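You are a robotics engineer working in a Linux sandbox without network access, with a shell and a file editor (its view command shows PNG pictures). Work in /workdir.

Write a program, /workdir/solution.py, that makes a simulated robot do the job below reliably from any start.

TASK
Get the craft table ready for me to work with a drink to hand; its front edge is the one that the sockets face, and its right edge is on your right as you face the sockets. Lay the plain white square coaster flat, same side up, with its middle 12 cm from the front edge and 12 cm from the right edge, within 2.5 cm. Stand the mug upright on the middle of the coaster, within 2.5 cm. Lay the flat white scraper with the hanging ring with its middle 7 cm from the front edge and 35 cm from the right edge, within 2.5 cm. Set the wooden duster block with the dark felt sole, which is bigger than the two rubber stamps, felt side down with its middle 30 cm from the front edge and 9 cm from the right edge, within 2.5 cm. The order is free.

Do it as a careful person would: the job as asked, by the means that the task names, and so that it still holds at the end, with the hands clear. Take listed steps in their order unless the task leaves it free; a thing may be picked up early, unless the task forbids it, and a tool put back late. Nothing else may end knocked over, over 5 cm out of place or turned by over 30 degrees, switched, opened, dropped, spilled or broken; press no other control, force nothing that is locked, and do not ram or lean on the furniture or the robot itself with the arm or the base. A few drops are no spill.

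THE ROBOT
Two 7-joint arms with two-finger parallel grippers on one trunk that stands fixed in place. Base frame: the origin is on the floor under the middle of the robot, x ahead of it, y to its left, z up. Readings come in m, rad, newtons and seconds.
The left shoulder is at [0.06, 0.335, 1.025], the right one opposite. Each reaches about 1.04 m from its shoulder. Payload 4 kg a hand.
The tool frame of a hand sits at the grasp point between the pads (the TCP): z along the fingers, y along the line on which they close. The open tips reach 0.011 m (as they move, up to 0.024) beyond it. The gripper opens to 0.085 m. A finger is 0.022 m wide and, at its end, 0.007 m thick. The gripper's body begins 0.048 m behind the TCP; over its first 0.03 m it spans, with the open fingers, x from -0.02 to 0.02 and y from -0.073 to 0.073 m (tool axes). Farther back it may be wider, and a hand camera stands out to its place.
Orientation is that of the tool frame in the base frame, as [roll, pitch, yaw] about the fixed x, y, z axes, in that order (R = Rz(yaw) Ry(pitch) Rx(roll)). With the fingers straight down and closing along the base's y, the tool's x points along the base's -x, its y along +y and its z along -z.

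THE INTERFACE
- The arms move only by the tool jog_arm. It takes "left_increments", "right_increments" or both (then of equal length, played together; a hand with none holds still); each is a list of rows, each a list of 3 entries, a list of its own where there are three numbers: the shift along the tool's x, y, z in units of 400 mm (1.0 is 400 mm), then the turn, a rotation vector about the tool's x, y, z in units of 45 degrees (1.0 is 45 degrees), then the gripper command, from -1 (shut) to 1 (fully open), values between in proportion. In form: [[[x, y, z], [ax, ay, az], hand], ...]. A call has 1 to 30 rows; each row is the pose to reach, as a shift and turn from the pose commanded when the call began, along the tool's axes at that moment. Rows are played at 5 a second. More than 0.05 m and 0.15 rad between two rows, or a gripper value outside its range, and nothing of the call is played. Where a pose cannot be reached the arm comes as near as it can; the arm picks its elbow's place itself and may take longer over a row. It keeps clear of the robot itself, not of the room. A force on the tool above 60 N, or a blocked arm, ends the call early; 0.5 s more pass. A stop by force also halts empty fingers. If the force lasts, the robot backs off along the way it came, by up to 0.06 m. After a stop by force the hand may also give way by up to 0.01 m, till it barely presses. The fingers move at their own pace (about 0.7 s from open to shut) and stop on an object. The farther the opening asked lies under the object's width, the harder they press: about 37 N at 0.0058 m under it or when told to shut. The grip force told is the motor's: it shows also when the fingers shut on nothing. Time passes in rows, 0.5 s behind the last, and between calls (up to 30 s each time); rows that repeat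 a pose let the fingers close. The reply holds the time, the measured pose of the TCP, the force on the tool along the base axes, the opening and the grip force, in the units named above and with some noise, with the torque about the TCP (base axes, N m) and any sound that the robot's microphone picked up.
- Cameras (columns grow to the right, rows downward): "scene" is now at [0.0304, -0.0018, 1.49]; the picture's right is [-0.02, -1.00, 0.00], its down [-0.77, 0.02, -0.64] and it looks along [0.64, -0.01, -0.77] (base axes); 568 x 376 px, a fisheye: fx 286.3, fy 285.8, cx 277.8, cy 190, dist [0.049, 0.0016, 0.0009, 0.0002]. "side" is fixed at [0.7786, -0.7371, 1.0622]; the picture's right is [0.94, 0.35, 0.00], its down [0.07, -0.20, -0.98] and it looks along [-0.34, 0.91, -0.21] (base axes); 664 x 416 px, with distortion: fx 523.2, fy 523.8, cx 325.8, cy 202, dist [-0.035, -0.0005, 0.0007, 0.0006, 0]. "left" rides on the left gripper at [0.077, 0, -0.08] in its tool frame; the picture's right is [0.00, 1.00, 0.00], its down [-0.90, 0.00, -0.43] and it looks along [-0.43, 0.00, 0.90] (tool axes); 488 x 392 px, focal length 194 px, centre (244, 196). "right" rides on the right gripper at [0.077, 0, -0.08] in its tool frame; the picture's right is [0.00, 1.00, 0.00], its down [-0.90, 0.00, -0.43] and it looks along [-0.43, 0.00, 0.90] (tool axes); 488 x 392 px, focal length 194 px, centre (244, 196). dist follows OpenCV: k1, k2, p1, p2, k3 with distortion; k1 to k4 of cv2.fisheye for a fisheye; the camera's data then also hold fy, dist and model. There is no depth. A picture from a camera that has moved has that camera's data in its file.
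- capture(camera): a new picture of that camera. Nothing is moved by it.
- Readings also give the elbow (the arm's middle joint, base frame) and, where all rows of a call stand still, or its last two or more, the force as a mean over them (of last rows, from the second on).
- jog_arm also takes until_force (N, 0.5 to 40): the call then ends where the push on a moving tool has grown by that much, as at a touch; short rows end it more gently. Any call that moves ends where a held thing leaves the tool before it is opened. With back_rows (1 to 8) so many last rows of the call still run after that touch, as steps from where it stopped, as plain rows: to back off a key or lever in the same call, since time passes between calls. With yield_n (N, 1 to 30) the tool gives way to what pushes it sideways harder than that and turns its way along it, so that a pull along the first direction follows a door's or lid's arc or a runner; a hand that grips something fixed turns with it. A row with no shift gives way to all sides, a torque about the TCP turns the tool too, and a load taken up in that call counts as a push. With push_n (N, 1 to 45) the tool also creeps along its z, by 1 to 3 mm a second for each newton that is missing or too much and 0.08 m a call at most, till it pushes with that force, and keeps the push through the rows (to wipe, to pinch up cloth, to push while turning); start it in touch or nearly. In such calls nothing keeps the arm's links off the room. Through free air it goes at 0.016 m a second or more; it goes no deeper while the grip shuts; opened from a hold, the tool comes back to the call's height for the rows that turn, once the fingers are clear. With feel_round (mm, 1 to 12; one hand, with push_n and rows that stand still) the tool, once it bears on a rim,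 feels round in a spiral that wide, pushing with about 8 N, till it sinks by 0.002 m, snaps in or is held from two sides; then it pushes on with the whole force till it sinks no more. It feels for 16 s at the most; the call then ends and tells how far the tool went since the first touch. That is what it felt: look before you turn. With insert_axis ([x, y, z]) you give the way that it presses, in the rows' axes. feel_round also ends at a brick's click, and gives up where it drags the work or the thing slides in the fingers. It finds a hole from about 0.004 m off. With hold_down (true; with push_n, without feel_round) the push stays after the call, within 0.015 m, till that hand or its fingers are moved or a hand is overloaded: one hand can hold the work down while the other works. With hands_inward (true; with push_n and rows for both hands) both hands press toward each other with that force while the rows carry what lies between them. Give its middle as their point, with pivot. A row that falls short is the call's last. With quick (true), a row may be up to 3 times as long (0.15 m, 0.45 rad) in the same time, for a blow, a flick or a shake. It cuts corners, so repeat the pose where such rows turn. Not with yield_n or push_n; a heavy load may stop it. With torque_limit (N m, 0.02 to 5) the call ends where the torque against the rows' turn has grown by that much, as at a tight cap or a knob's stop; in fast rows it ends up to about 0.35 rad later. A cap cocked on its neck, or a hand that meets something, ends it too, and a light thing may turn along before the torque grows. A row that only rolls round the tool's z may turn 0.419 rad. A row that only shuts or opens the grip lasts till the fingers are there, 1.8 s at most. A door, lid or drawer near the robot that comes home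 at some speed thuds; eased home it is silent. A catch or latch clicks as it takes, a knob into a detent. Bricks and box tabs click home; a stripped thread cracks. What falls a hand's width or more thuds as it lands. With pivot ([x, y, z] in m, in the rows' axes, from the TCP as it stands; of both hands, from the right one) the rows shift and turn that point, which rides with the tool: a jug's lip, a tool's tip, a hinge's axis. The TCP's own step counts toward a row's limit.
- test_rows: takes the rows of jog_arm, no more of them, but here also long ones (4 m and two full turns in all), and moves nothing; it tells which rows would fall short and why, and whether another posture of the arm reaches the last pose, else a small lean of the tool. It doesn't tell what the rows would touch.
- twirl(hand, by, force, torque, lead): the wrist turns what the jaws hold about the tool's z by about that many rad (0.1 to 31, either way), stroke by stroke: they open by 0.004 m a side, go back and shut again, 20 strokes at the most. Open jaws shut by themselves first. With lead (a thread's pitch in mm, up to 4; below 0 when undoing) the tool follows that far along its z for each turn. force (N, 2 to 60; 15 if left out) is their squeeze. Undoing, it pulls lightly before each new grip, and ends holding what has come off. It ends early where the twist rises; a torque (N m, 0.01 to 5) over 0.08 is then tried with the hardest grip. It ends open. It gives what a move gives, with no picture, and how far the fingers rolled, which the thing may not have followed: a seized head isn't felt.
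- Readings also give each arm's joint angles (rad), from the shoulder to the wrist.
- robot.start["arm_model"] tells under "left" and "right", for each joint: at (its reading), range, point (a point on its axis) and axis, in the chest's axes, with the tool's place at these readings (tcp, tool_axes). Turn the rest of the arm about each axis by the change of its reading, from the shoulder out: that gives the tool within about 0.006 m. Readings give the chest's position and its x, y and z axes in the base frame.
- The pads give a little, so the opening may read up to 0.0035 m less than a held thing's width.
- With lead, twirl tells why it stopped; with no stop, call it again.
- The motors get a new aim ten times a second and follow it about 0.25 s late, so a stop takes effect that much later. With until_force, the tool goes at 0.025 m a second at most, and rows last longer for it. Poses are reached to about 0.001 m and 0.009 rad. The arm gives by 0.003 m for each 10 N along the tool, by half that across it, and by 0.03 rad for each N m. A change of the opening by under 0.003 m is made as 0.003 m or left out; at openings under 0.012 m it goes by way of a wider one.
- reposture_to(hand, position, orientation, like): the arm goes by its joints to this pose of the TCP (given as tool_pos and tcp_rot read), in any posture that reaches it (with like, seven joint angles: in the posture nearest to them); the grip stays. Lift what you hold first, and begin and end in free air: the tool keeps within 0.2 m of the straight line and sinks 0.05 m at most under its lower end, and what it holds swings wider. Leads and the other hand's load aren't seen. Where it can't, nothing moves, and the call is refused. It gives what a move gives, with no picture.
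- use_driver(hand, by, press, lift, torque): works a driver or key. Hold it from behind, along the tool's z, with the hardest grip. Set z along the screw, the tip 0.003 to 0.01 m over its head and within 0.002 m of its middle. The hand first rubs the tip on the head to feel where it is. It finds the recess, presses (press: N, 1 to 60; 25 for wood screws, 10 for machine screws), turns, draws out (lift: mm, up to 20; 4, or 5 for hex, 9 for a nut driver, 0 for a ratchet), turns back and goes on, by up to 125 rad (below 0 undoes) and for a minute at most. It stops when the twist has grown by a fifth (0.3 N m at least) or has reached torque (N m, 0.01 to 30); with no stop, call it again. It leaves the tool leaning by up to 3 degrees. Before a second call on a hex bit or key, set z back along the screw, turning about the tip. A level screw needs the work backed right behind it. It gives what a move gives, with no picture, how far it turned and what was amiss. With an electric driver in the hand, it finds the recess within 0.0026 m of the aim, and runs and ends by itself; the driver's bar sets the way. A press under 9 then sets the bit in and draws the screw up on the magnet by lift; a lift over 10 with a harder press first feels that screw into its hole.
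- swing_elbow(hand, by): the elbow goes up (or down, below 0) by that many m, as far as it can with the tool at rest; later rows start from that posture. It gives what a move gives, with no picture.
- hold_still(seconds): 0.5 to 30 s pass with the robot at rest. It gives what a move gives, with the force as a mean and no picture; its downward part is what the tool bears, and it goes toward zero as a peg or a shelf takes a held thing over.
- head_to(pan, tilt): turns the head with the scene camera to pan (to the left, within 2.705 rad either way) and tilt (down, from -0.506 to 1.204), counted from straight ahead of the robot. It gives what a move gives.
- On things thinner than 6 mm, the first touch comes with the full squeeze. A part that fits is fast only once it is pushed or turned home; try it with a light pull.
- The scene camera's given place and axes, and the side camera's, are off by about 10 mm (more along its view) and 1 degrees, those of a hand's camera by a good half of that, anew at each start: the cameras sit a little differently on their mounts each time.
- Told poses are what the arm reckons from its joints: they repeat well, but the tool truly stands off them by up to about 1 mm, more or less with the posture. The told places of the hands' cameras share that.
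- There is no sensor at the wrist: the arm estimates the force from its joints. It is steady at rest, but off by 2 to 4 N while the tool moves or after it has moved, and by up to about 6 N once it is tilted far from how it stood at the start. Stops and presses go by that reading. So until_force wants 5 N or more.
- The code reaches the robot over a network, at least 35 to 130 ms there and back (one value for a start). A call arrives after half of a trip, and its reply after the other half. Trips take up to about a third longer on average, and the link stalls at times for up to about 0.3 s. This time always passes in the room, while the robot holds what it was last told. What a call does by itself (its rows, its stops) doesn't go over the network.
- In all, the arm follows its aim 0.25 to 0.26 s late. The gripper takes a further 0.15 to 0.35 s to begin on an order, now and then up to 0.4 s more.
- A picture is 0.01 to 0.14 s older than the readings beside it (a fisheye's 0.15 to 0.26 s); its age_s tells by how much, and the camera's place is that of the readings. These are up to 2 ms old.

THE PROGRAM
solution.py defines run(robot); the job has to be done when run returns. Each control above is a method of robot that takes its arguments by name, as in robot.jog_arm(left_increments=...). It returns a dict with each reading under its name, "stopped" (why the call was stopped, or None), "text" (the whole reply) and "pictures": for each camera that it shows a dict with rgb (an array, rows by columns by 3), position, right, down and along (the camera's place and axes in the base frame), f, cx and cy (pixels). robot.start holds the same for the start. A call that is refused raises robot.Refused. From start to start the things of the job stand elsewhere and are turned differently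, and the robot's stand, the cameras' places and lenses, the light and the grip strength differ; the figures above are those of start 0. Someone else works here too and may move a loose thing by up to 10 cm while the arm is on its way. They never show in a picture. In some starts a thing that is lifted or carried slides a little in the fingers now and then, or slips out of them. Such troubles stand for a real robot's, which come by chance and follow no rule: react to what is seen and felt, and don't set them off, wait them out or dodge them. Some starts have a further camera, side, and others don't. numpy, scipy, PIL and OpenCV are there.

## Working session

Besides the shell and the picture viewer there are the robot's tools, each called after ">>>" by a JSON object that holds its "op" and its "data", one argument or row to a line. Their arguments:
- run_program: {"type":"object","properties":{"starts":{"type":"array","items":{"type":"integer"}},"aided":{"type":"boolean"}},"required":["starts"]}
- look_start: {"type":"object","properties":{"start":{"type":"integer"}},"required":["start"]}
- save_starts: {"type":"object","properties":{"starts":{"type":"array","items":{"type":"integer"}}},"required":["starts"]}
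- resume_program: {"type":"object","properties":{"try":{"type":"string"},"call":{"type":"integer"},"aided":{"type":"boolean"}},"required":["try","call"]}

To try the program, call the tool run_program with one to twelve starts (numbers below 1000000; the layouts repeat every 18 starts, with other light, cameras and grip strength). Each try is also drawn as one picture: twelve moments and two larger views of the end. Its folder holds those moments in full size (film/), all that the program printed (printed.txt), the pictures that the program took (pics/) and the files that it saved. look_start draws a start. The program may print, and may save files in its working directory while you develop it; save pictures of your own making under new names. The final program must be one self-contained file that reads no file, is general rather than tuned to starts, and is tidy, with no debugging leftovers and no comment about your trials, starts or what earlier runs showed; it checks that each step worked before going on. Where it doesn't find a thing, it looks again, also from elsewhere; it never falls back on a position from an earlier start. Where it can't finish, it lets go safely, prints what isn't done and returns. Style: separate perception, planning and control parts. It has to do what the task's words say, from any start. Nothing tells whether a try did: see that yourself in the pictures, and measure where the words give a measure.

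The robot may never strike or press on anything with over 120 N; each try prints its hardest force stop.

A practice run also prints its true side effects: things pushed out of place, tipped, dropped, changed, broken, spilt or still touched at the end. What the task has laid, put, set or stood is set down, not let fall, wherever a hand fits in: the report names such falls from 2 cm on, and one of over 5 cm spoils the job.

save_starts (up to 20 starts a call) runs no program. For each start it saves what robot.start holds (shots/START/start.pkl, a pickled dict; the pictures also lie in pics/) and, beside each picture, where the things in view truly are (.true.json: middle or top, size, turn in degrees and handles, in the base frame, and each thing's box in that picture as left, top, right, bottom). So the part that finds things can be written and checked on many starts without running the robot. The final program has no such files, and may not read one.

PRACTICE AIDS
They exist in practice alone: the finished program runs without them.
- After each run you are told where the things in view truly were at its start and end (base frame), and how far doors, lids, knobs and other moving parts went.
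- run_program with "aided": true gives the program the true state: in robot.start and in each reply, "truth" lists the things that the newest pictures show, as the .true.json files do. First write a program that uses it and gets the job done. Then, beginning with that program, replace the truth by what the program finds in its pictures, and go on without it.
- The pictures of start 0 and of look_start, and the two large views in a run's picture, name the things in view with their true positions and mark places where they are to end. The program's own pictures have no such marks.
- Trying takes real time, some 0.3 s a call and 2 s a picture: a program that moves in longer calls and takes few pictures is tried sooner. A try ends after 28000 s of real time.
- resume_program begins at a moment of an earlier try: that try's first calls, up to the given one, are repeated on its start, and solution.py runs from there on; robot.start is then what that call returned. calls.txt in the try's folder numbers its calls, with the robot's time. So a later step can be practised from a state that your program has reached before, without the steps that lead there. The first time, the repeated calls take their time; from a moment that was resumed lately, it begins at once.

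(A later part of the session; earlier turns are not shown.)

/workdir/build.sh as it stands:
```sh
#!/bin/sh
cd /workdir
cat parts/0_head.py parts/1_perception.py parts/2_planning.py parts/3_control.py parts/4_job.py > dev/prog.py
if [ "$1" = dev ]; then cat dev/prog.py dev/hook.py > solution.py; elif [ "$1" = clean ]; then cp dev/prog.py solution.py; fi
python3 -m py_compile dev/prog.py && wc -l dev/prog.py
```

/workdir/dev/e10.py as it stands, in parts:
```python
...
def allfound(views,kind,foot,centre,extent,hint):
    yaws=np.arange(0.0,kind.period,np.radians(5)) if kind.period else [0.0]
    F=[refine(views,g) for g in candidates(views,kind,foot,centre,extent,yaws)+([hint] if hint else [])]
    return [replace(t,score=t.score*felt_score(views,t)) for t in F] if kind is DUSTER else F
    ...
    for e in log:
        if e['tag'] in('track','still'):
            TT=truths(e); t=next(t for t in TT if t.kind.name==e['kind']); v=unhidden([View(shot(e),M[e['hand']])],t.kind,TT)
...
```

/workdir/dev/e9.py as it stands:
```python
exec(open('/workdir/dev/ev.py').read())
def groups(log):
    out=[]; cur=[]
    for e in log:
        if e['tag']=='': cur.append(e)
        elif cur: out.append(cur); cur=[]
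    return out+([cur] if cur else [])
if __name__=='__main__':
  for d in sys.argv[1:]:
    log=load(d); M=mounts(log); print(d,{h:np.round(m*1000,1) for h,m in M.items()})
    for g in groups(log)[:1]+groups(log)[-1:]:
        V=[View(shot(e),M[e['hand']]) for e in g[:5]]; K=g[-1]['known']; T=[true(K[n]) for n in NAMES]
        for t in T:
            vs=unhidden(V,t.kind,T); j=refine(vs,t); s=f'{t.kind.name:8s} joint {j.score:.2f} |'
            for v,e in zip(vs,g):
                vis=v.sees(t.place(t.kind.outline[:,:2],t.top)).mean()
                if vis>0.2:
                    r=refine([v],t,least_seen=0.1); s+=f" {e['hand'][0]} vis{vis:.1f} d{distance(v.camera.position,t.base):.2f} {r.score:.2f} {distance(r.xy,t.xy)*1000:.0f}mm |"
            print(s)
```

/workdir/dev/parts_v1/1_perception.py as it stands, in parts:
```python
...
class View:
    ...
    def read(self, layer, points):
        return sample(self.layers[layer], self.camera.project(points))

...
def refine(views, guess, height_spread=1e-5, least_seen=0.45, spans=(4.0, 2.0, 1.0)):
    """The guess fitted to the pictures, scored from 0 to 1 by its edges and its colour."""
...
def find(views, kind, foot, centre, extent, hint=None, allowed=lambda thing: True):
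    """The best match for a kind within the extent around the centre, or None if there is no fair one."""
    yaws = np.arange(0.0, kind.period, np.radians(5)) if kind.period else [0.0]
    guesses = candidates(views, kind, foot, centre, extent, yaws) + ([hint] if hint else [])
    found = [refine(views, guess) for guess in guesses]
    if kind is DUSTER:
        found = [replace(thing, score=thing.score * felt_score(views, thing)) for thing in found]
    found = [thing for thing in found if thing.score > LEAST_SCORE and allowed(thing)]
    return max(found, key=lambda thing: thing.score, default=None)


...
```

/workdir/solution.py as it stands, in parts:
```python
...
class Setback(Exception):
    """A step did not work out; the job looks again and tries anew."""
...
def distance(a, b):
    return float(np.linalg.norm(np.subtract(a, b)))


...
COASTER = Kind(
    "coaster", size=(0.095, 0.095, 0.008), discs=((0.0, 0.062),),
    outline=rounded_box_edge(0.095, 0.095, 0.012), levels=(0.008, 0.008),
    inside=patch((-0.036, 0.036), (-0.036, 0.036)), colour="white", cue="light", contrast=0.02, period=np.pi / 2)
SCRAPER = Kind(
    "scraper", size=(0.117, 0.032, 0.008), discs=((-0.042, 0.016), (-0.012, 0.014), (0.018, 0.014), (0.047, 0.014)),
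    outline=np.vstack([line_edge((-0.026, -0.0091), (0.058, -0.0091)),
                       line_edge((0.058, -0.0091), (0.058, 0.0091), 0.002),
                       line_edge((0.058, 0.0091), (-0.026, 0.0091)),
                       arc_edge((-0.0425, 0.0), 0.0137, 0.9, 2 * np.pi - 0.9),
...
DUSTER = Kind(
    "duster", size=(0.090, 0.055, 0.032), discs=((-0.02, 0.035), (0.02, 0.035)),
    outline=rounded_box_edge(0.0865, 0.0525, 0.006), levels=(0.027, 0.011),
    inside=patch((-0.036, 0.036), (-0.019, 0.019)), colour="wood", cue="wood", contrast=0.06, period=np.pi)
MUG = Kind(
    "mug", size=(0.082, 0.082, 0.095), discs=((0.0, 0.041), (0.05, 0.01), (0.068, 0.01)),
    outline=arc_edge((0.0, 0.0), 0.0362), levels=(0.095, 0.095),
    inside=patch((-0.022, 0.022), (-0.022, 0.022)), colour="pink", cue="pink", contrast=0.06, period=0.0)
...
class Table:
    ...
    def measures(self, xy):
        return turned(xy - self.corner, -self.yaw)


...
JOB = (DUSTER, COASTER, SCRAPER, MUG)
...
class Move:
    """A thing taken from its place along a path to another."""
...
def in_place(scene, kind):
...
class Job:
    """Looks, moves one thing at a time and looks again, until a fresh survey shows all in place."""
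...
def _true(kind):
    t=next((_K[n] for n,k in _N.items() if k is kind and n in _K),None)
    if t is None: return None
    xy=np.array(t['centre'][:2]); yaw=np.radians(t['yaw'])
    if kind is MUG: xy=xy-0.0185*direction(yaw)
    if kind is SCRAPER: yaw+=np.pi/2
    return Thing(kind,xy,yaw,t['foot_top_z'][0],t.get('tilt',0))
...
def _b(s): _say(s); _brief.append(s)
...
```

```bash
cd /workdir; ./build.sh dev; grep -B7 "coaster NONE" runs/012_start41/trace.txt | cut -c1-130; grep -A1 -m4 "MOVE coaster" runs/012_start41/trace.txt | grep MOVE; grep -A3 -B3 "Looking again: stopped" runs/012_start41/trace.txt | cut -c1-120
```

```text
1362 dev/prog.py
  88 t133.1 l n7 [0.6208, 0.0222, 0.9205] w0.0849 g0.1 F[1.9, -0.8, 0.4] [] 
track c:0.98/0mm/-0 moved 0
  90 t138.7 l n22 [0.4582, 0.5498, 1.0621] w0.0849 g0.0 F[-0.1, -0.2, 1.0] [] 
MOVE coaster right h15 l25 t0 [0.1   0.316] -> [0.12 0.12]
  92 t143.6 r n21 [0.5914, -0.0001, 0.9204] w0.0 g23.5 F[-0.6, -1.1, 0.2] [] 
track c:0.98/0mm/-0 moved 0
  94 t145.9 r n7 [0.6504, 0.0158, 0.7911] w0.0 g23.4 F[-0.4, -1.9, 1.2] [] 
track coaster NONE
MOVE coaster left h0 l15 t0 [0.077 0.709] -> [0.163 0.512]
MOVE coaster left h-15 l15 t0 [0.164 0.512] -> [0.1   0.316]
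MOVE coaster right h15 l25 t0 [0.1   0.316] -> [0.12 0.12]
MOVE coaster right h15 l25 t0 [0.062 0.281] -> [0.12 0.12]
  130 t202.2 r n2 [0.7746, -0.0735, 0.7683] w0.0207 g29.8 F[1.0, -0.3, -0.6] [] 
  131 t203.3 r n3 [0.7742, -0.0746, 0.7825] w0.0207 g30.9 F[-0.6, -0.5, -1.4] [] 
  132 t206.0 r n21 [0.6827, -0.0152, 0.784] w0.0 g23.4 F[0.7, -1.2, 0.3] [] stopped in row 11 (right hand): the held thi
!Looking again: stopped in row 11 (right hand): the held thing left the tool; the commanded pose is now the mea!
  133 t207.0 r n2 [0.6826, -0.0149, 0.7837] w0.0 g22.9 F[1.1, -1.3, 0.2] [] 
  134 t208.8 r n6 [0.6825, -0.015, 0.921] w0.0 g22.9 F[-0.1, -1.3, -0.5] [] 
  135 t212.0 r n13 [0.7278, -0.3201, 0.9405] w0.0851 g0.0 F[-0.4, -0.5, -0.1] [] 
```

>>> {"op": "run_program", "data": {
  "starts": [54,55,56,57,58,60,61,62,63,64],
  "aided": true
}}

```text
start 54: the program ran to its end; ended at 223 s after 128 calls; force stops 0; side effects: none; picture: runs/013_start54/film.png
truly, at the start (base frame, m): blank coaster middle [0.585, 0.335, 0.744], turned -8.0 degrees; craft table top top [0.87, 0.41, 0.74], turned -90.0 degrees; printed mug middle [0.533, 0.007, 0.787], turned -90.0 degrees; scraper middle [0.681, -0.122, 0.744], turned -93.0 degrees; felt duster block middle [0.765, -0.085, 0.756], turned -1.0 degrees
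truly, at the end (base frame, m): blank coaster middle [0.568, -0.23, 0.744], turned -6.0 degrees; craft table top top [0.87, 0.41, 0.74], turned -90.0 degrees; printed mug middle [0.57, -0.239, 0.795], turned -87.0 degrees; scraper middle [0.52, -0.001, 0.744], turned -93.0 degrees; felt duster block middle [0.75, -0.261, 0.756], turned -1.0 degrees; sealing wax block middle [0.75, 0.585, 0.746], turned -90.0 degrees; sealing wax block middle [0.76, 0.545, 0.746], turned -65.0 degrees; rubber stamp middle [0.765, 0.45, 0.754], turned -83.0 degrees; powdered gift tag middle [0.76, 0.649, 0.743], turned -85.0 degrees
truly, parts that move: embossing press crank turns from 0 (shut) to 1130 (open) degrees: 0 at the start, 0 to 0 on the way, 0 at the end; embossing press roller yoke slides from 0 (shut) to 4 (open) mm: -0 at the start, -0 to -0 on the way, -0 at the end; embossing press pressure roller turns from 0 (shut) to 360 (open) degrees: 0 at the start, 0 to 0 on the way, 0 at the end; sealing wax pot power switch turns from -12 (shut) to 12 (open) degrees: -12 at the start, -12 to -12 on the way, -12 at the end; embossing heat tool power switch turns from -12 (shut) to 12 (open) degrees: -12 at the start, -12 to -12 on the way, -12 at the end; embossing press bed slides from 0 (shut) to 235 (open) mm: 0 at the start, 0 to 0 on the way, 0 at the end
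z0.5 <m:0.99/1mm/0 d:0.97/1mm/1 c:0.97/1mm/0 s:0.91/0mm/0> dR mL cL cR mR sR <m:0.93/0mm/0 d:0.97/1mm/-0 c:0.75/1mm/-0 s:0.95/0mm/0> !The coaster, the mug, the scraper and the duster are in place.! ERR c2 s1 d1 m9 axis10 t223.3 pics40

start 55: the program ran to its end; ended at 198 s after 109 calls; force stops 0; side effects: none; picture: runs/013_start55/film.png
truly, at the start (base frame, m): blank coaster middle [0.602, 0.393, 0.744], turned 126.0 degrees; printed mug middle [0.625, 0.007, 0.787], turned -90.0 degrees; scraper middle [0.681, -0.172, 0.744], turned -93.0 degrees; felt duster block middle [0.765, -0.135, 0.756], turned -1.0 degrees; kraft gift box middle [0.76, 0.18, 0.755], turned -87.0 degrees; rubber stamp middle [0.76, 0.32, 0.754], turned -84.0 degrees; embossing folder with copper foil middle [0.765, -0.01, 0.744], turned -90.0 degrees; rubber stamp middle [0.765, 0.4, 0.754], turned -83.0 degrees; embossing press crank middle [0.928, -0.135, 0.863], turned to 0.0 degrees (shut 0.0, open 1130.0); open blue ink pad middle [0.88, 0.16, 0.747], turned -90.0 degrees; open red ink pad middle [0.88, 0.28, 0.747], turned -90.0 degrees
truly, at the end (base frame, m): blank coaster middle [0.568, -0.28, 0.744], turned 79.0 degrees; craft table top top [0.87, 0.36, 0.74], turned -90.0 degrees; printed mug middle [0.576, -0.288, 0.795], turned -84.0 degrees; scraper middle [0.522, -0.051, 0.744], turned -93.0 degrees; felt duster block middle [0.751, -0.31, 0.756], turned 0.0 degrees; powdered gift tag middle [0.76, 0.599, 0.743], turned -85.0 degrees
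truly, parts that move: embossing press crank turns from 0 (shut) to 1130 (open) degrees: 0 at the start, 0 to 0 on the way, 0 at the end; embossing press pressure knob turns from 0 (shut) to 120 (open) degrees: 0 at the start, 0 to 0 on the way, 0 at the end; embossing press roller yoke slides from 0 (shut) to 4 (open) mm: -0 at the start, -0 to -0 on the way, -0 at the end; embossing press pressure roller turns from 0 (shut) to 360 (open) degrees: 0 at the start, 0 to 0 on the way, 0 at the end; embossing press bed slides from 0 (shut) to 235 (open) mm: 0 at the start, 0 to 0 on the way, 0 at the end; sealing wax pot power switch turns from -12 (shut) to 12 (open) degrees: -12 at the start, -12 to -12 on the way, -12 at the end; embossing heat tool power switch turns from -12 (shut) to 12 (open) degrees: -12 at the start, -12 to -12 on the way, -12 at the end
z1.2 <m:0.99/2mm/0 d:0.98/2mm/-0 c:0.98/2mm/-0 s:0.95/0mm/0> dR cL cR sR mR <m:0.91/1mm/0 d:0.98/2mm/0 c:0.82/1mm/-0 s:0.96/1mm/0> !The coaster, the mug, the scraper and the duster are in place.! ERR c2 s2 d1 m11 axis12 t198.4 pics34

start 56: the program ran to its end; ended at 221 s after 132 calls; force stops 0; side effects: none; picture: runs/013_start56/film.png
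truly, at the start (base frame, m): blank coaster middle [0.522, 0.198, 0.744], turned 67.0 degrees; craft table top top [0.82, 0.36, 0.74], turned -90.0 degrees; printed mug middle [0.522, 0.051, 0.787], turned -90.0 degrees; scraper middle [0.631, -0.172, 0.744], turned -93.0 degrees; felt duster block middle [0.715, -0.135, 0.756], turned -1.0 degrees; kraft gift box middle [0.71, 0.18, 0.755], turned -87.0 degrees; rubber stamp middle [0.71, 0.32, 0.754], turned -84.0 degrees; embossing folder with copper foil middle [0.715, -0.01, 0.744], turned -90.0 degrees; rubber stamp middle [0.715, 0.4, 0.754], turned -83.0 degrees; open blue ink pad middle [0.83, 0.16, 0.747], turned -90.0 degrees; open red ink pad middle [0.83, 0.28, 0.747], turned -90.0 degrees
truly, at the end (base frame, m): blank coaster middle [0.52, -0.28, 0.744], turned 58.0 degrees; craft table top top [0.82, 0.36, 0.74], turned -90.0 degrees; printed mug middle [0.522, -0.292, 0.795], turned -88.0 degrees; scraper middle [0.471, -0.05, 0.744], turned -93.0 degrees; felt duster block middle [0.7, -0.309, 0.756], turned 0.0 degrees; sealing wax block middle [0.7, 0.535, 0.746], turned -90.0 degrees; sealing wax block middle [0.71, 0.495, 0.746], turned -65.0 degrees; powdered gift tag middle [0.71, 0.599, 0.743], turned -85.0 degrees; backing disc middle [0.705, 0.67, 0.742], turned -90.0 degrees; rubber stamp middle [0.715, 0.4, 0.754], turned -83.0 degrees; wooden star topper middle [0.711, 0.737, 0.744], turned -70.0 degrees
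truly, parts that move: embossing press crank turns from 0 (shut) to 1130 (open) degrees: 0 at the start, 0 to 0 on the way, 0 at the end; embossing press pressure knob turns from 0 (shut) to 120 (open) degrees: 0 at the start, 0 to 0 on the way, 0 at the end; embossing press roller yoke slides from 0 (shut) to 4 (open) mm: -0 at the start, -0 to -0 on the way, -0 at the end; embossing press pressure roller turns from 0 (shut) to 360 (open) degrees: 0 at the start, 0 to 0 on the way, 0 at the end; sealing wax pot power switch turns from -12 (shut) to 12 (open) degrees: -12 at the start, -12 to -12 on the way, -12 at the end; embossing heat tool power switch turns from -12 (shut) to 12 (open) degrees: -12 at the start, -12 to -12 on the way, -12 at the end; embossing press bed slides from 0 (shut) to 235 (open) mm: 0 at the start, 0 to 0 on the way, 0 at the end
z1.2 <m:0.95/1mm/0 d:0.99/1mm/1 c:0.97/1mm/0 s:0.96/1mm/0> dR mL cL cR [track c:0.94/1mm/-0 moved 82] cR sR mR <m:0.91/1mm/1 d:0.98/1mm/-1 c:0.79/1mm/-1 s:0.97/1mm/0> !The coaster, the mug, the scraper and the duster are in place.! ERR c0 s1 d1 m12 axis7 t220.7 pics42

start 57: the program ran to its end; ended at 201 s after 115 calls; force stops 0; side effects: none; picture: runs/013_start57/film.png
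truly, at the start (base frame, m): blank coaster middle [0.663, 0.481, 0.744], turned -103.0 degrees; craft table top top [0.87, 0.41, 0.74], turned -90.0 degrees; printed mug middle [0.674, 0.053, 0.787], turned -90.0 degrees; scraper middle [0.681, -0.122, 0.744], turned -93.0 degrees; felt duster block middle [0.765, -0.085, 0.756], turned -1.0 degrees; kraft gift box middle [0.76, 0.23, 0.755], turned -87.0 degrees; rubber stamp middle [0.76, 0.37, 0.754], turned -84.0 degrees; rubber stamp middle [0.765, 0.45, 0.754], turned -83.0 degrees; sealing wax block middle [0.76, 0.545, 0.746], turned -65.0 degrees; embossing folder with copper foil middle [0.765, 0.04, 0.744], turned -90.0 degrees; open red ink pad middle [0.88, 0.33, 0.747], turned -90.0 degrees; open blue ink pad middle [0.88, 0.21, 0.747], turned -90.0 degrees; sealing wax block middle [0.75, 0.585, 0.746], turned -90.0 degrees; embossing press crank middle [0.928, -0.085, 0.863], turned to 0.0 degrees (shut 0.0, open 1130.0)
truly, at the end (base frame, m): blank coaster middle [0.568, -0.228, 0.744], turned -92.0 degrees; craft table top top [0.87, 0.41, 0.74], turned -90.0 degrees; printed mug middle [0.569, -0.241, 0.795], turned -89.0 degrees; scraper middle [0.519, -0.001, 0.744], turned -93.0 degrees; felt duster block middle [0.751, -0.259, 0.756], turned 0.0 degrees; sealing wax block middle [0.75, 0.585, 0.746], turned -90.0 degrees; rubber stamp middle [0.765, 0.45, 0.754], turned -83.0 degrees; powdered gift tag middle [0.76, 0.649, 0.743], turned -85.0 degrees
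truly, parts that move: embossing press crank turns from 0 (shut) to 1130 (open) degrees: 0 at the start, 0 to 0 on the way, 0 at the end; embossing press pressure knob turns from 0 (shut) to 120 (open) degrees: 0 at the start, 0 to 0 on the way, 0 at the end; embossing press pressure roller turns from 0 (shut) to 360 (open) degrees: 0 at the start, 0 to 0 on the way, 0 at the end; sealing wax pot power switch turns from -12 (shut) to 12 (open) degrees: -12 at the start, -12 to -12 on the way, -12 at the end; embossing heat tool power switch turns from -12 (shut) to 12 (open) degrees: -12 at the start, -12 to -12 on the way, -12 at the end; embossing press bed slides from 0 (shut) to 235 (open) mm: 0 at the start, 0 to 0 on the way, 0 at the end
z0.7 <m:0.97/1mm/0 d:0.98/2mm/0 c:0.97/1mm/-0 s:0.93/0mm/0> dR [track d:0.99/3mm/-0 moved 75] dR cL cR sR mR <m:0.92/1mm/2 d:0.99/2mm/-0 c:0.85/2mm/0 s:0.95/1mm/0> !The coaster, the mug, the scraper and the duster are in place.! ERR c3 s1 d1 m13 axis6 t201.5 pics36

start 58: the program ran to its end; ended at 225 s after 129 calls; force stops 0; side effects: none; picture: runs/013_start58/film.png
truly, at the start (base frame, m): blank coaster middle [0.581, 0.588, 0.744], turned -6.0 degrees; craft table top top [0.87, 0.51, 0.74], turned -90.0 degrees; printed mug middle [0.636, 0.266, 0.787], turned -90.0 degrees; scraper middle [0.681, -0.022, 0.744], turned -93.0 degrees; felt duster block middle [0.765, 0.015, 0.756], turned -1.0 degrees; rubber stamp middle [0.76, 0.47, 0.754], turned -84.0 degrees; kraft gift box middle [0.76, 0.33, 0.755], turned -87.0 degrees; rubber stamp middle [0.765, 0.55, 0.754], turned -83.0 degrees
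truly, at the end (base frame, m): blank coaster middle [0.57, -0.129, 0.744], turned -20.0 degrees; craft table top top [0.87, 0.51, 0.74], turned -90.0 degrees; printed mug middle [0.573, -0.141, 0.795], turned -89.0 degrees; scraper middle [0.52, 0.099, 0.744], turned -93.0 degrees; felt duster block middle [0.751, -0.162, 0.756], turned 0.0 degrees; rubber stamp middle [0.765, 0.55, 0.754], turned -83.0 degrees; rubber stamp middle [0.76, 0.47, 0.754], turned -84.0 degrees; sealing wax block middle [0.76, 0.645, 0.746], turned -65.0 degrees; sealing wax block middle [0.75, 0.685, 0.746], turned -90.0 degrees
truly, parts that move: embossing press crank turns from 0 (shut) to 1130 (open) degrees: 0 at the start, 0 to 0 on the way, 0 at the end; embossing press pressure knob turns from 0 (shut) to 120 (open) degrees: 0 at the start, 0 to 0 on the way, 0 at the end; embossing press roller yoke slides from 0 (shut) to 4 (open) mm: -0 at the start, -0 to -0 on the way, -0 at the end; embossing press pressure roller turns from 0 (shut) to 360 (open) degrees: 0 at the start, 0 to 0 on the way, 0 at the end; sealing wax pot power switch turns from -12 (shut) to 12 (open) degrees: -12 at the start, -12 to -12 on the way, -12 at the end; embossing heat tool power switch turns from -12 (shut) to 12 (open) degrees: -12 at the start, -12 to -12 on the way, -12 at the end; embossing press bed slides from 0 (shut) to 235 (open) mm: 0 at the start, 0 to 0 on the way, 0 at the end
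z-0.4 <m:0.94/1mm/0 d:0.98/2mm/1 c:0.97/3mm/0 s:0.92/0mm/0> dR mL cL cL sL mL <m:0.91/0mm/2 d:0.98/2mm/-0 c:0.83/1mm/-0 s:0.93/0mm/-0> !The coaster, the mug, the scraper and the duster are in place.! ERR c1 s1 d2 m12 axis7 t224.5 pics40

start 60: the program ran to its end; ended at 223 s after 114 calls; force stops 0; side effects: none; picture: runs/013_start60/film.png
truly, at the start (base frame, m): blank coaster middle [0.68, 0.496, 0.744], turned 149.0 degrees; craft table top top [0.97, 0.41, 0.74], turned -90.0 degrees; printed mug middle [0.759, 0.23, 0.787], turned -90.0 degrees; scraper middle [0.781, -0.122, 0.744], turned -93.0 degrees; felt duster block middle [0.865, -0.085, 0.756], turned -1.0 degrees
truly, at the end (base frame, m): blank coaster middle [0.667, -0.233, 0.744], turned 148.0 degrees; craft table top top [0.97, 0.41, 0.74], turned -90.0 degrees; printed mug middle [0.663, -0.241, 0.795], turned -115.0 degrees; scraper middle [0.621, 0.001, 0.744], turned -93.0 degrees; felt duster block middle [0.851, -0.258, 0.756], turned 0.0 degrees
truly, parts that move: embossing press crank turns from 0 (shut) to 1130 (open) degrees: 0 at the start, 0 to 0 on the way, 0 at the end; embossing press roller yoke slides from 0 (shut) to 4 (open) mm: -0 at the start, -0 to -0 on the way, -0 at the end; embossing press pressure roller turns from 0 (shut) to 360 (open) degrees: 0 at the start, 0 to 0 on the way, 0 at the end; sealing wax pot power switch turns from -12 (shut) to 12 (open) degrees: -12 at the start, -12 to -12 on the way, -12 at the end; embossing heat tool power switch turns from -12 (shut) to 12 (open) degrees: -12 at the start, -12 to -12 on the way, -12 at the end; embossing press bed slides from 0 (shut) to 235 (open) mm: 0 at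 the start, 0 to 0 on the way, 0 at the end
z-0.3 <m:0.98/2mm/0 d:0.97/3mm/0 c:0.98/2mm/0 s:0.92/1mm/0> dR cL cR sR mL <m:0.92/1mm/1 d:0.99/1mm/-0 c:0.88/1mm/0 s:0.93/0mm/0> !The coaster, the mug, the scraper and the duster are in place.! ERR c4 s1 d2 m9 axis10 t223.1 pics35

start 61: the program ran to its end; ended at 216 s after 127 calls; force stops 0; side effects: none; picture: runs/013_start61/film.png
truly, at the start (base frame, m): blank coaster middle [0.641, 0.259, 0.744], turned 152.0 degrees; craft table top top [0.97, 0.31, 0.74], turned -90.0 degrees; printed mug middle [0.635, -0.05, 0.787], turned -90.0 degrees; scraper middle [0.781, -0.222, 0.744], turned -93.0 degrees; felt duster block middle [0.865, -0.185, 0.756], turned -1.0 degrees
truly, at the end (base frame, m): blank coaster middle [0.668, -0.331, 0.744], turned 162.0 degrees; craft table top top [0.97, 0.31, 0.74], turned -90.0 degrees; printed mug middle [0.669, -0.342, 0.795], turned -87.0 degrees; scraper middle [0.62, -0.103, 0.744], turned -93.0 degrees; felt duster block middle [0.852, -0.361, 0.756], turned 0.0 degrees
truly, parts that move: embossing press crank turns from 0 (shut) to 1130 (open) degrees: 0 at the start, 0 to 0 on the way, 0 at the end; sealing wax pot power switch turns from -12 (shut) to 12 (open) degrees: -12 at the start, -12 to -12 on the way, -12 at the end; embossing press bed slides from 0 (shut) to 235 (open) mm: 0 at the start, 0 to 0 on the way, 0 at the end
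z2.1 <m:0.99/1mm/0 d:0.97/1mm/0 c:0.98/1mm/1 s:0.94/1mm/0> dR mR cL cR mR sR <m:0.90/1mm/3 d:0.97/2mm/-1 c:0.82/1mm/0 s:0.94/1mm/-0> !The coaster, the mug, the scraper and the duster are in place.! ERR c2 s3 d2 m11 axis7 t216.5 pics40

start 62: the program ran to its end; ended at 220 s after 128 calls; force stops 0; side effects: none; picture: runs/013_start62/film.png
truly, at the start (base frame, m): blank coaster middle [0.457, 0.378, 0.744], turned 171.0 degrees; craft table top top [0.82, 0.36, 0.74], turned -90.0 degrees; printed mug middle [0.47, -0.056, 0.787], turned -90.0 degrees; scraper middle [0.631, -0.172, 0.744], turned -93.0 degrees; felt duster block middle [0.715, -0.135, 0.756], turned -1.0 degrees
truly, at the end (base frame, m): blank coaster middle [0.518, -0.283, 0.744], turned 165.0 degrees; craft table top top [0.82, 0.36, 0.74], turned -90.0 degrees; printed mug middle [0.52, -0.295, 0.795], turned -89.0 degrees; scraper middle [0.469, -0.049, 0.744], turned -93.0 degrees; felt duster block middle [0.701, -0.31, 0.756], turned -1.0 degrees; sealing wax block middle [0.7, 0.535, 0.746], turned -90.0 degrees; sealing wax block middle [0.71, 0.495, 0.746], turned -65.0 degrees; powdered gift tag middle [0.71, 0.599, 0.743], turned -85.0 degrees; backing disc middle [0.705, 0.67, 0.742], turned -90.0 degrees; rubber stamp middle [0.715, 0.4, 0.754], turned -83.0 degrees; wooden star topper middle [0.711, 0.737, 0.744], turned -70.0 degrees
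truly, parts that move: embossing press crank turns from 0 (shut) to 1130 (open) degrees: 0 at the start, 0 to 0 on the way, 0 at the end; embossing press pressure knob turns from 0 (shut) to 120 (open) degrees: 0 at the start, 0 to 0 on the way, 0 at the end; embossing press roller yoke slides from 0 (shut) to 4 (open) mm: -0 at the start, -0 to -0 on the way, -0 at the end; sealing wax pot power switch turns from -12 (shut) to 12 (open) degrees: -12 at the start, -12 to -12 on the way, -12 at the end; embossing heat tool power switch turns from -12 (shut) to 12 (open) degrees: -12 at the start, -12 to -12 on the way, -12 at the end; embossing press pressure roller turns from 0 (shut) to 360 (open) degrees: 0 at the start, 0 to 0 on the way, 0 at the end; embossing press bed slides from 0 (shut) to 235 (open) mm: 0 at the start, 0 to 0 on the way, 0 at the end
z0.3 <m:0.99/1mm/-3 d:0.98/1mm/0 c:0.99/0mm/0 s:0.94/0mm/-0> dR mL cL cR mR sR <m:0.89/1mm/2 d:0.98/1mm/0 c:0.81/0mm/-0 s:0.96/1mm/0> !The coaster, the mug, the scraper and the duster are in place.! ERR c4 s1 d1 m12 axis7 t219.7 pics40

start 63: the program ran to its end; ended at 215 s after 116 calls; force stops 0; side effects: none; picture: runs/013_start63/film.png
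truly, at the start (base frame, m): blank coaster middle [0.505, 0.443, 0.744], turned -144.0 degrees; craft table top top [0.87, 0.36, 0.74], turned -90.0 degrees; printed mug middle [0.665, 0.309, 0.787], turned -90.0 degrees; scraper middle [0.681, -0.172, 0.744], turned -93.0 degrees; felt duster block middle [0.765, -0.135, 0.756], turned -1.0 degrees; rubber stamp middle [0.76, 0.32, 0.754], turned -84.0 degrees; rubber stamp middle [0.765, 0.4, 0.754], turned -83.0 degrees; kraft gift box middle [0.76, 0.18, 0.755], turned -87.0 degrees; sealing wax block middle [0.76, 0.495, 0.746], turned -65.0 degrees; sealing wax block middle [0.75, 0.535, 0.746], turned -90.0 degrees; open red ink pad middle [0.88, 0.28, 0.747], turned -90.0 degrees; powdered gift tag middle [0.76, 0.599, 0.743], turned -85.0 degrees; open blue ink pad middle [0.88, 0.16, 0.747], turned -90.0 degrees
truly, at the end (base frame, m): blank coaster middle [0.567, -0.285, 0.744], turned 157.0 degrees; craft table top top [0.87, 0.36, 0.74], turned -90.0 degrees; printed mug middle [0.561, -0.297, 0.795], turned -113.0 degrees; scraper middle [0.52, -0.051, 0.744], turned -93.0 degrees; felt duster block middle [0.752, -0.31, 0.756], turned 0.0 degrees; sealing wax block middle [0.75, 0.535, 0.746], turned -90.0 degrees; sealing wax block middle [0.76, 0.495, 0.746], turned -65.0 degrees; powdered gift tag middle [0.76, 0.599, 0.743], turned -85.0 degrees
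truly, parts that move: embossing press crank turns from 0 (shut) to 1130 (open) degrees: 0 at the start, 0 to 0 on the way, 0 at the end; embossing press pressure knob turns from 0 (shut) to 120 (open) degrees: 0 at the start, 0 to 0 on the way, 0 at the end; embossing press roller yoke slides from 0 (shut) to 4 (open) mm: -0 at the start, -0 to -0 on the way, -0 at the end; embossing press pressure roller turns from 0 (shut) to 360 (open) degrees: 0 at the start, 0 to 0 on the way, 0 at the end; sealing wax pot power switch turns from -12 (shut) to 12 (open) degrees: -12 at the start, -12 to -12 on the way, -12 at the end; embossing heat tool power switch turns from -12 (shut) to 12 (open) degrees: -12 at the start, -12 to -12 on the way, -12 at the end; embossing press bed slides from 0 (shut) to 235 (open) mm: 0 at the start, 0 to 0 on the way, 0 at the end
z0.5 <m:0.99/1mm/0 d:0.98/1mm/1 c:0.98/0mm/0 s:0.95/1mm/0> dR cL cR sR mL <m:0.92/1mm/2 d:0.98/0mm/-0 c:0.83/0mm/-1 s:0.96/1mm/0> !The coaster, the mug, the scraper and the duster are in place.! ERR c6 s1 d2 m13 axis5 t214.9 pics36

start 64: the program ran to its end; ended at 244 s after 138 calls; force stops 0; side effects: none; picture: runs/013_start64/film.png
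truly, at the start (base frame, m): blank coaster middle [0.579, 0.521, 0.744], turned -147.0 degrees; craft table top top [0.82, 0.46, 0.74], turned -90.0 degrees; printed mug middle [0.494, 0.211, 0.787], turned -90.0 degrees; scraper middle [0.631, -0.072, 0.744], turned -93.0 degrees; felt duster block middle [0.715, -0.035, 0.756], turned -1.0 degrees; kraft gift box middle [0.71, 0.28, 0.755], turned -87.0 degrees; rubber stamp middle [0.71, 0.42, 0.754], turned -84.0 degrees; rubber stamp middle [0.715, 0.5, 0.754], turned -83.0 degrees; open red ink pad middle [0.83, 0.38, 0.747], turned -90.0 degrees; open blue ink pad middle [0.83, 0.26, 0.747], turned -90.0 degrees; embossing folder with copper foil middle [0.715, 0.09, 0.744], turned -90.0 degrees; sealing wax block middle [0.71, 0.595, 0.746], turned -65.0 degrees; sealing wax block middle [0.7, 0.635, 0.746], turned -90.0 degrees
truly, at the end (base frame, m): blank coaster middle [0.519, -0.176, 0.744], turned -141.0 degrees; craft table top top [0.82, 0.46, 0.74], turned -90.0 degrees; printed mug middle [0.522, -0.188, 0.795], turned -80.0 degrees; scraper middle [0.47, 0.05, 0.744], turned -93.0 degrees; felt duster block middle [0.7, -0.21, 0.756], turned 1.0 degrees; rubber stamp middle [0.715, 0.5, 0.754], turned -83.0 degrees; sealing wax block middle [0.71, 0.595, 0.746], turned -65.0 degrees; sealing wax block middle [0.7, 0.635, 0.746], turned -90.0 degrees; rubber stamp middle [0.71, 0.42, 0.754], turned -84.0 degrees; powdered gift tag middle [0.71, 0.699, 0.743], turned -85.0 degrees
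truly, parts that move: embossing press crank turns from 0 (shut) to 1130 (open) degrees: 0 at the start, 0 to 0 on the way, 0 at the end; embossing press pressure knob turns from 0 (shut) to 120 (open) degrees: 0 at the start, 0 to 0 on the way, 0 at the end; embossing press roller yoke slides from 0 (shut) to 4 (open) mm: -0 at the start, -0 to -0 on the way, -0 at the end; sealing wax pot power switch turns from -12 (shut) to 12 (open) degrees: -12 at the start, -12 to -12 on the way, -12 at the end; embossing heat tool power switch turns from -12 (shut) to 12 (open) degrees: -12 at the start, -12 to -12 on the way, -12 at the end; embossing press pressure roller turns from 0 (shut) to 360 (open) degrees: 0 at the start, 0 to 0 on the way, 0 at the end; embossing press bed slides from 0 (shut) to 235 (open) mm: 0 at the start, 0 to 0 on the way, 0 at the end
z0.8 <m:0.93/0mm/0 d:0.99/3mm/0 c:0.97/2mm/0 s:0.92/1mm/1> dR [track d:0.96/1mm/1 moved 52] dR mL cL cR sL mL <m:0.91/1mm/2 d:0.98/2mm/-1 c:0.77/1mm/-0 s:0.94/1mm/0> !The coaster, the mug, the scraper and the duster are in place.! ERR c4 s0 d0 m12 axis6 t243.9 pics43
```

```bash
cd /workdir; cat > dev/odd.py <<'E'

_mk=Job.make
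def _straight(self,m,target,foot=0.0,lift=0.026):
    n=int(distance(m.start.xy,target)/0.02)+2; z=self.table.height
    path=[replace(m.start,xy=xy,foot=z+(0 if m.start.kind is COASTER else lift)) for xy in np.linspace(m.start.xy,target,n)]
    return Move(m.grip,m.start,path,replace(m.start,xy=np.array(target),foot=z+foot))
def _mk2(self,m):
    key=tuple(int(round(c*20)*5) for c in self.table.corner); k=m.start.kind; T=self.table; st=self.__dict__.setdefault('odd',0)
    final=in_place(self.scene,COASTER) and k is MUG and distance(m.end.xy,self.scene.things[COASTER].xy)<0.02
    if st==0 and key==(45,-35) and final:
        m=_straight(self,m,self.scene.things[COASTER].xy+[0.01,0.062]); self.odd=1; _b('ODD-edge')
    elif st==0 and key==(40,-40) and final:
        m=_straight(self,m,self.scene.things[SCRAPER].xy+[0.005,0.02]); self.odd=1; _b('ODD-onscraper')
    elif st==0 and key==(45,-40) and final:
        self.odd=1; _b('ODD-pushed'); d=m.end.xy-m.start.xy
        m=_straight(self,m,m.end.xy,lift=0.003)
    elif st==0 and key==(50,-40) and k is DUSTER:
        m=_straight(self,m,m.start.xy+[-0.012,-0.038]); self.odd=1; _b('ODD-duster')
    _mk(self,m)
    if self.odd==1 and st==0:
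        self.odd=2; raise Setback('odd '+' '.join(f"{k.name[0]}{np.round(T.measures(_true(k).xy)*1000).astype(int)}t{_true(k).score}" for k in JOB if _true(k)))
Job.make=_mk2
E
./build.sh dev; cat dev/odd.py >> solution.py
```

```text
1362 dev/prog.py
```

>>> {"op": "run_program", "data": {
  "starts": [3,2,1,13],
  "aided": true
}}

```text
start 3: the program ran to its end; ended at 267 s after 153 calls; force stops 0; side effects: none; picture: runs/014_start3/film.png
truly, at the start (base frame, m): blank coaster middle [0.663, 0.481, 0.744], turned -103.0 degrees; craft table top top [0.87, 0.41, 0.74], turned -90.0 degrees; printed mug middle [0.674, 0.053, 0.787], turned -90.0 degrees; scraper middle [0.681, -0.122, 0.744], turned -93.0 degrees; felt duster block middle [0.765, -0.085, 0.756], turned -1.0 degrees; kraft gift box middle [0.76, 0.23, 0.755], turned -87.0 degrees; rubber stamp middle [0.76, 0.37, 0.754], turned -84.0 degrees; embossing folder with copper foil middle [0.765, 0.04, 0.744], turned -90.0 degrees; rubber stamp middle [0.765, 0.45, 0.754], turned -83.0 degrees; open blue ink pad middle [0.88, 0.21, 0.747], turned -90.0 degrees; open red ink pad middle [0.88, 0.33, 0.747], turned -90.0 degrees; sealing wax block middle [0.76, 0.545, 0.746], turned -65.0 degrees; embossing press crank middle [0.928, -0.085, 0.863], turned to 0.0 degrees (shut 0.0, open 1130.0)
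truly, at the end (base frame, m): blank coaster middle [0.566, -0.232, 0.744], turned -107.0 degrees; craft table top top [0.87, 0.41, 0.74], turned -90.0 degrees; printed mug middle [0.565, -0.244, 0.795], turned -90.0 degrees; scraper middle [0.52, 0.001, 0.744], turned -93.0 degrees; felt duster block middle [0.752, -0.259, 0.756], turned 0.0 degrees; sealing wax block middle [0.75, 0.585, 0.746], turned -90.0 degrees; sealing wax block middle [0.76, 0.545, 0.746], turned -65.0 degrees; rubber stamp middle [0.765, 0.45, 0.754], turned -83.0 degrees; powdered gift tag middle [0.76, 0.649, 0.743], turned -85.0 degrees
truly, parts that move: embossing press crank turns from 0 (shut) to 1130 (open) degrees: 0 at the start, 0 to 0 on the way, 0 at the end; embossing press pressure knob turns from 0 (shut) to 120 (open) degrees: 0 at the start, 0 to 0 on the way, 0 at the end; embossing press roller yoke slides from 0 (shut) to 4 (open) mm: -0 at the start, -0 to -0 on the way, -0 at the end; embossing press pressure roller turns from 0 (shut) to 360 (open) degrees: 0 at the start, 0 to 0 on the way, 0 at the end; embossing press bed slides from 0 (shut) to 235 (open) mm: 0 at the start, 0 to 0 on the way, 0 at the end; sealing wax pot power switch turns from -12 (shut) to 12 (open) degrees: -12 at the start, -12 to -12 on the way, -12 at the end; embossing heat tool power switch turns from -12 (shut) to 12 (open) degrees: -12 at the start, -12 to -12 on the way, -12 at the end
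z-2.4 <m:0.96/3mm/0 d:0.98/3mm/0 c:0.98/3mm/-1 s:0.95/1mm/0> dR cL cR sR ODD-edge mR [track m:0.97/7mm/-2 moved 15] !Looking again: odd d[303  91]t0 c[117 118]t0 s[ 70 351]t90 m[129 189]t9! <d:0.95/2mm/-0 s:0.89/1mm/-0> <m:0.67/9mm/-2 d:0.96/2mm/-0 c:0.92/1mm/0 s:0.89/1mm/-0> mR <m:0.90/2mm/3 d:0.98/2mm/0 c:0.82/1mm/0 s:0.83/2mm/-0> !The coaster, the mug, the scraper and the duster are in place.! ERR c4 s1 d2 m12 axis7 t267.2 pics49

start 2: the program ran to its end; ended at 263 s after 159 calls; force stops 0; side effects: none; picture: runs/014_start2/film.png
truly, at the start (base frame, m): blank coaster middle [0.522, 0.198, 0.744], turned 67.0 degrees; craft table top top [0.82, 0.36, 0.74], turned -90.0 degrees; printed mug middle [0.522, 0.051, 0.787], turned -90.0 degrees; scraper middle [0.631, -0.172, 0.744], turned -93.0 degrees; felt duster block middle [0.715, -0.135, 0.756], turned -1.0 degrees; kraft gift box middle [0.71, 0.18, 0.755], turned -87.0 degrees; embossing folder with copper foil middle [0.715, -0.01, 0.744], turned -90.0 degrees
truly, at the end (base frame, m): blank coaster middle [0.521, -0.278, 0.744], turned 65.0 degrees; craft table top top [0.82, 0.36, 0.74], turned -90.0 degrees; printed mug middle [0.522, -0.291, 0.795], turned -91.0 degrees; scraper middle [0.47, -0.05, 0.744], turned -93.0 degrees; felt duster block middle [0.702, -0.311, 0.756], turned 0.0 degrees; sealing wax block middle [0.7, 0.535, 0.746], turned -90.0 degrees; sealing wax block middle [0.71, 0.495, 0.746], turned -65.0 degrees; powdered gift tag middle [0.71, 0.599, 0.743], turned -85.0 degrees; rubber stamp middle [0.715, 0.4, 0.754], turned -83.0 degrees; wooden star topper middle [0.711, 0.737, 0.744], turned -70.0 degrees
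truly, parts that move: embossing press crank turns from 0 (shut) to 1130 (open) degrees: 0 at the start, 0 to 0 on the way, 0 at the end; embossing press pressure knob turns from 0 (shut) to 120 (open) degrees: 0 at the start, 0 to 0 on the way, 0 at the end; embossing press roller yoke slides from 0 (shut) to 4 (open) mm: -0 at the start, -0 to -0 on the way, -0 at the end; sealing wax pot power switch turns from -12 (shut) to 12 (open) degrees: -12 at the start, -12 to -12 on the way, -12 at the end; embossing heat tool power switch turns from -12 (shut) to 12 (open) degrees: -12 at the start, -12 to -12 on the way, -12 at the end; embossing press pressure roller turns from 0 (shut) to 360 (open) degrees: 0 at the start, 0 to 0 on the way, 0 at the end; embossing press bed slides from 0 (shut) to 235 (open) mm: 0 at the start, 0 to 0 on the way, 0 at the end
z1.1 <m:0.97/1mm/0 d:0.98/0mm/0 c:0.97/1mm/0 s:0.91/1mm/0> dR mL cL cR sR ODD-onscraper mR [track m:0.98/6mm/1 moved 15] !Looking again: odd d[302  90]t0 c[121 122]t0 s[ 70 350]t90 m[ 77 379]t10! <m:0.74/7mm/1 d:0.97/1mm/-0 c:0.98/1mm/-0 s:0.83/2mm/-1> mR <m:0.91/1mm/1 d:0.98/0mm/-0 c:0.81/1mm/-0 s:0.96/1mm/1> !The coaster, the mug, the scraper and the duster are in place.! ERR c2 s0 d2 m13 axis6 t262.7 pics51

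start 1: the program ran to its end; ended at 309 s after 190 calls; force stops 0; side effects: none; picture: runs/014_start1/film.png
truly, at the start (base frame, m): blank coaster middle [0.602, 0.393, 0.744], turned 126.0 degrees; craft table top top [0.87, 0.36, 0.74], turned -90.0 degrees; printed mug middle [0.625, 0.007, 0.787], turned -90.0 degrees; scraper middle [0.681, -0.172, 0.744], turned -93.0 degrees; felt duster block middle [0.765, -0.135, 0.756], turned -1.0 degrees; kraft gift box middle [0.76, 0.18, 0.755], turned -87.0 degrees; rubber stamp middle [0.76, 0.32, 0.754], turned -84.0 degrees; rubber stamp middle [0.765, 0.4, 0.754], turned -83.0 degrees; embossing folder with copper foil middle [0.765, -0.01, 0.744], turned -90.0 degrees; embossing press crank middle [0.928, -0.135, 0.863], turned to 0.0 degrees (shut 0.0, open 1130.0); open blue ink pad middle [0.88, 0.16, 0.747], turned -90.0 degrees; open red ink pad middle [0.88, 0.28, 0.747], turned -90.0 degrees
truly, at the end (base frame, m): blank coaster middle [0.57, -0.281, 0.744], turned 80.0 degrees; craft table top top [0.87, 0.36, 0.74], turned -90.0 degrees; printed mug middle [0.572, -0.291, 0.795], turned -88.0 degrees; scraper middle [0.52, -0.05, 0.744], turned -117.0 degrees; felt duster block middle [0.75, -0.311, 0.756], turned -1.0 degrees; powdered gift tag middle [0.76, 0.599, 0.743], turned -85.0 degrees
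truly, parts that move: embossing press crank turns from 0 (shut) to 1130 (open) degrees: 0 at the start, 0 to 0 on the way, 0 at the end; embossing press roller yoke slides from 0 (shut) to 4 (open) mm: -0 at the start, -0 to -0 on the way, -0 at the end; embossing press pressure roller turns from 0 (shut) to 360 (open) degrees: 0 at the start, 0 to 0 on the way, 0 at the end; sealing wax pot power switch turns from -12 (shut) to 12 (open) degrees: -12 at the start, -12 to -12 on the way, -12 at the end; embossing heat tool power switch turns from -12 (shut) to 12 (open) degrees: -12 at the start, -12 to -12 on the way, -12 at the end; embossing press bed slides from 0 (shut) to 235 (open) mm: 0 at the start, 0 to 0 on the way, 0 at the end
z-0.4 <m:0.99/1mm/0 d:0.98/2mm/1 c:0.97/1mm/-0 s:0.97/1mm/0> dR cL cR sR ODD-pushed mR !Looking again: odd d[300  89]t0 c[105  32]t0 s[ 58 338]t90 m[120 119]t0! <m:0.74/1mm/-1 d:0.98/2mm/0 c:0.97/0mm/-0 s:0.95/0mm/-0> mR cR sL mR <m:0.90/1mm/1 d:0.98/2mm/0 c:0.83/1mm/0 s:0.94/1mm/-0> !The coaster, the mug, the scraper and the duster are in place.! ERR c1 s0 d1 m10 axis9 t308.6 pics59

start 13: the program ran to its end; ended at 271 s after 168 calls; force stops 0; side effects: none; picture: runs/014_start13/film.png
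truly, at the start (base frame, m): blank coaster middle [0.603, 0.286, 0.744], turned 106.0 degrees; craft table top top [0.92, 0.36, 0.74], turned -90.0 degrees; printed mug middle [0.627, 0.094, 0.787], turned -90.0 degrees; scraper middle [0.731, -0.172, 0.744], turned -93.0 degrees; felt duster block middle [0.815, -0.135, 0.756], turned -1.0 degrees; kraft gift box middle [0.81, 0.18, 0.755], turned -87.0 degrees; rubber stamp middle [0.81, 0.32, 0.754], turned -84.0 degrees; rubber stamp middle [0.815, 0.4, 0.754], turned -83.0 degrees; embossing folder with copper foil middle [0.815, -0.01, 0.744], turned -90.0 degrees
truly, at the end (base frame, m): blank coaster middle [0.619, -0.279, 0.744], turned 151.0 degrees; craft table top top [0.92, 0.36, 0.74], turned -90.0 degrees; printed mug middle [0.62, -0.29, 0.795], turned -90.0 degrees; scraper middle [0.57, -0.05, 0.744], turned -94.0 degrees; felt duster block middle [0.802, -0.31, 0.756], turned 11.0 degrees
truly, parts that move: embossing press crank turns from 0 (shut) to 1130 (open) degrees: 0 at the start, 0 to 0 on the way, 0 at the end; sealing wax pot power switch turns from -12 (shut) to 12 (open) degrees: -12 at the start, -12 to -12 on the way, -12 at the end; embossing press bed slides from 0 (shut) to 235 (open) mm: 0 at the start, 0 to 0 on the way, 0 at the end
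z0.4 <m:0.97/1mm/0 d:0.98/2mm/0 c:0.97/2mm/-0 s:0.97/0mm/0> ODD-duster dR !Looking again: odd d[307 230]t8 c[102 686]t0 s[230 228]t90 m[126 512]t0! <m:0.99/1mm/3 d:0.76/4mm/4 c:0.98/1mm/0 s:0.97/31mm/180> dR [track d:0.99/1mm/-0 moved 84] dR mL cL cR sR [track s:0.98/1mm/-1 moved 30] sR mR <m:0.91/1mm/0 d:0.98/1mm/0 c:0.79/1mm/0 s:0.96/1mm/0> !The coaster, the mug, the scraper and the duster are in place.! ERR c1 s0 d2 m11 axis8 t270.8 pics53
```

```bash
cd /workdir; python3 - <<'E'
def sub(f,a,b):
    s=open(f).read(); assert s.count(a)==1,(f,a,s.count(a)); open(f,'w').write(s.replace(a,b))
sub('parts/1_perception.py','''    found = [refine(views, guess) for guess in guesses]
    if kind is DUSTER:''','''    lifted = 0.006 if kind in (MUG, DUSTER) and len(views) > 1 else 1e-5    # it may stand on another thing's edge
    found = [refine(views, guess, height_spread=lifted) for guess in guesses]
    if kind is DUSTER:''')
sub('dev/e10.py','F=[refine(views,g) for','F=[refine(views,g,height_spread=0.006 if kind in (MUG,DUSTER) and len(views)>1 else 1e-5) for')
sub('dev/e10.py',"        if e['tag'] in('track','still'):","        if e['tag'] in():")
E
./build.sh dev; cd dev; cat e10s.py; rm -f r[01]?.pkl; (python3 e10.py ../runs/014_* ../runs/013_start5[4-8] & python3 e10.py ../runs/010_start{59,77} ../runs/012_* ../runs/013_start6[0-4]; wait); python3 e10s.py | cut -c1-230
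```

```text
1363 dev/prog.py
import pickle,glob,collections
R=collections.defaultdict(list)
for f in glob.glob('r[01]?.pkl'):
    for k,v in pickle.load(open(f,'rb')).items(): R[k]+=v
for k,r in sorted(R.items()): print(*k,len(r),' '.join(f"{abs(a[0]):.2f}@"+','.join(map(str,a[1:])).replace(' ','') for a in sorted(r,reverse=True)[:4]))
later coaster false 25 0.70@60,[5,5] 0.68@63,[5,5] 0.66@58,[5,5] 0.64@59,[5,5]
later coaster true 25 0.75@54 0.76@64 0.76@13 0.77@56
later duster false 25 0.98@41,[32,79] 0.68@54,[33,72] 0.63@13,[31,61] 0.53@1,[31,55]
later duster true 25 0.94@41 0.94@41 0.95@3 0.96@54
later mug true 25 0.73@2 0.76@3 0.88@62 0.90@77
later scraper false 25 0.73@77,[9,35] 0.73@63,[9,35] 0.73@41,[9,35] 0.72@64,[9,35]
later scraper true 25 0.83@3 0.89@3 0.89@2 0.91@41
survey coaster false 19 0.67@41,[5,71] 0.66@59,[5,71] 0.63@77,[5,71] 0.63@54,[5,5]
survey coaster true 19 0.97@64 0.97@58 0.97@57 0.97@56
survey duster false 19 0.77@3,[32,39] 0.67@64,[31,61] 0.67@54,[31,61] 0.67@53,[31,61]
survey duster true 19 0.96@61 0.97@60 0.97@54 0.98@77
survey mug false 19 0.60@64,[33,109] 0.60@55,[34,110] 0.59@57,[34,109] 0.59@54,[34,109]
survey mug true 19 0.93@64 0.93@53 0.94@58 0.94@35
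survey scraper false 19 0.85@3,[26,23] 0.84@77,[25,23] 0.84@63,[25,23] 0.84@59,[25,23]
survey scraper true 19 0.91@60 0.91@54 0.91@2 0.92@64
table 19 2.40@3,[-1.0,0.0],-0.07 2.10@61,[1.0,-1.0],-0.01 1.20@56,[1.0,-0.0],-0.08 1.20@55,[1.0,1.0],-0.01
```

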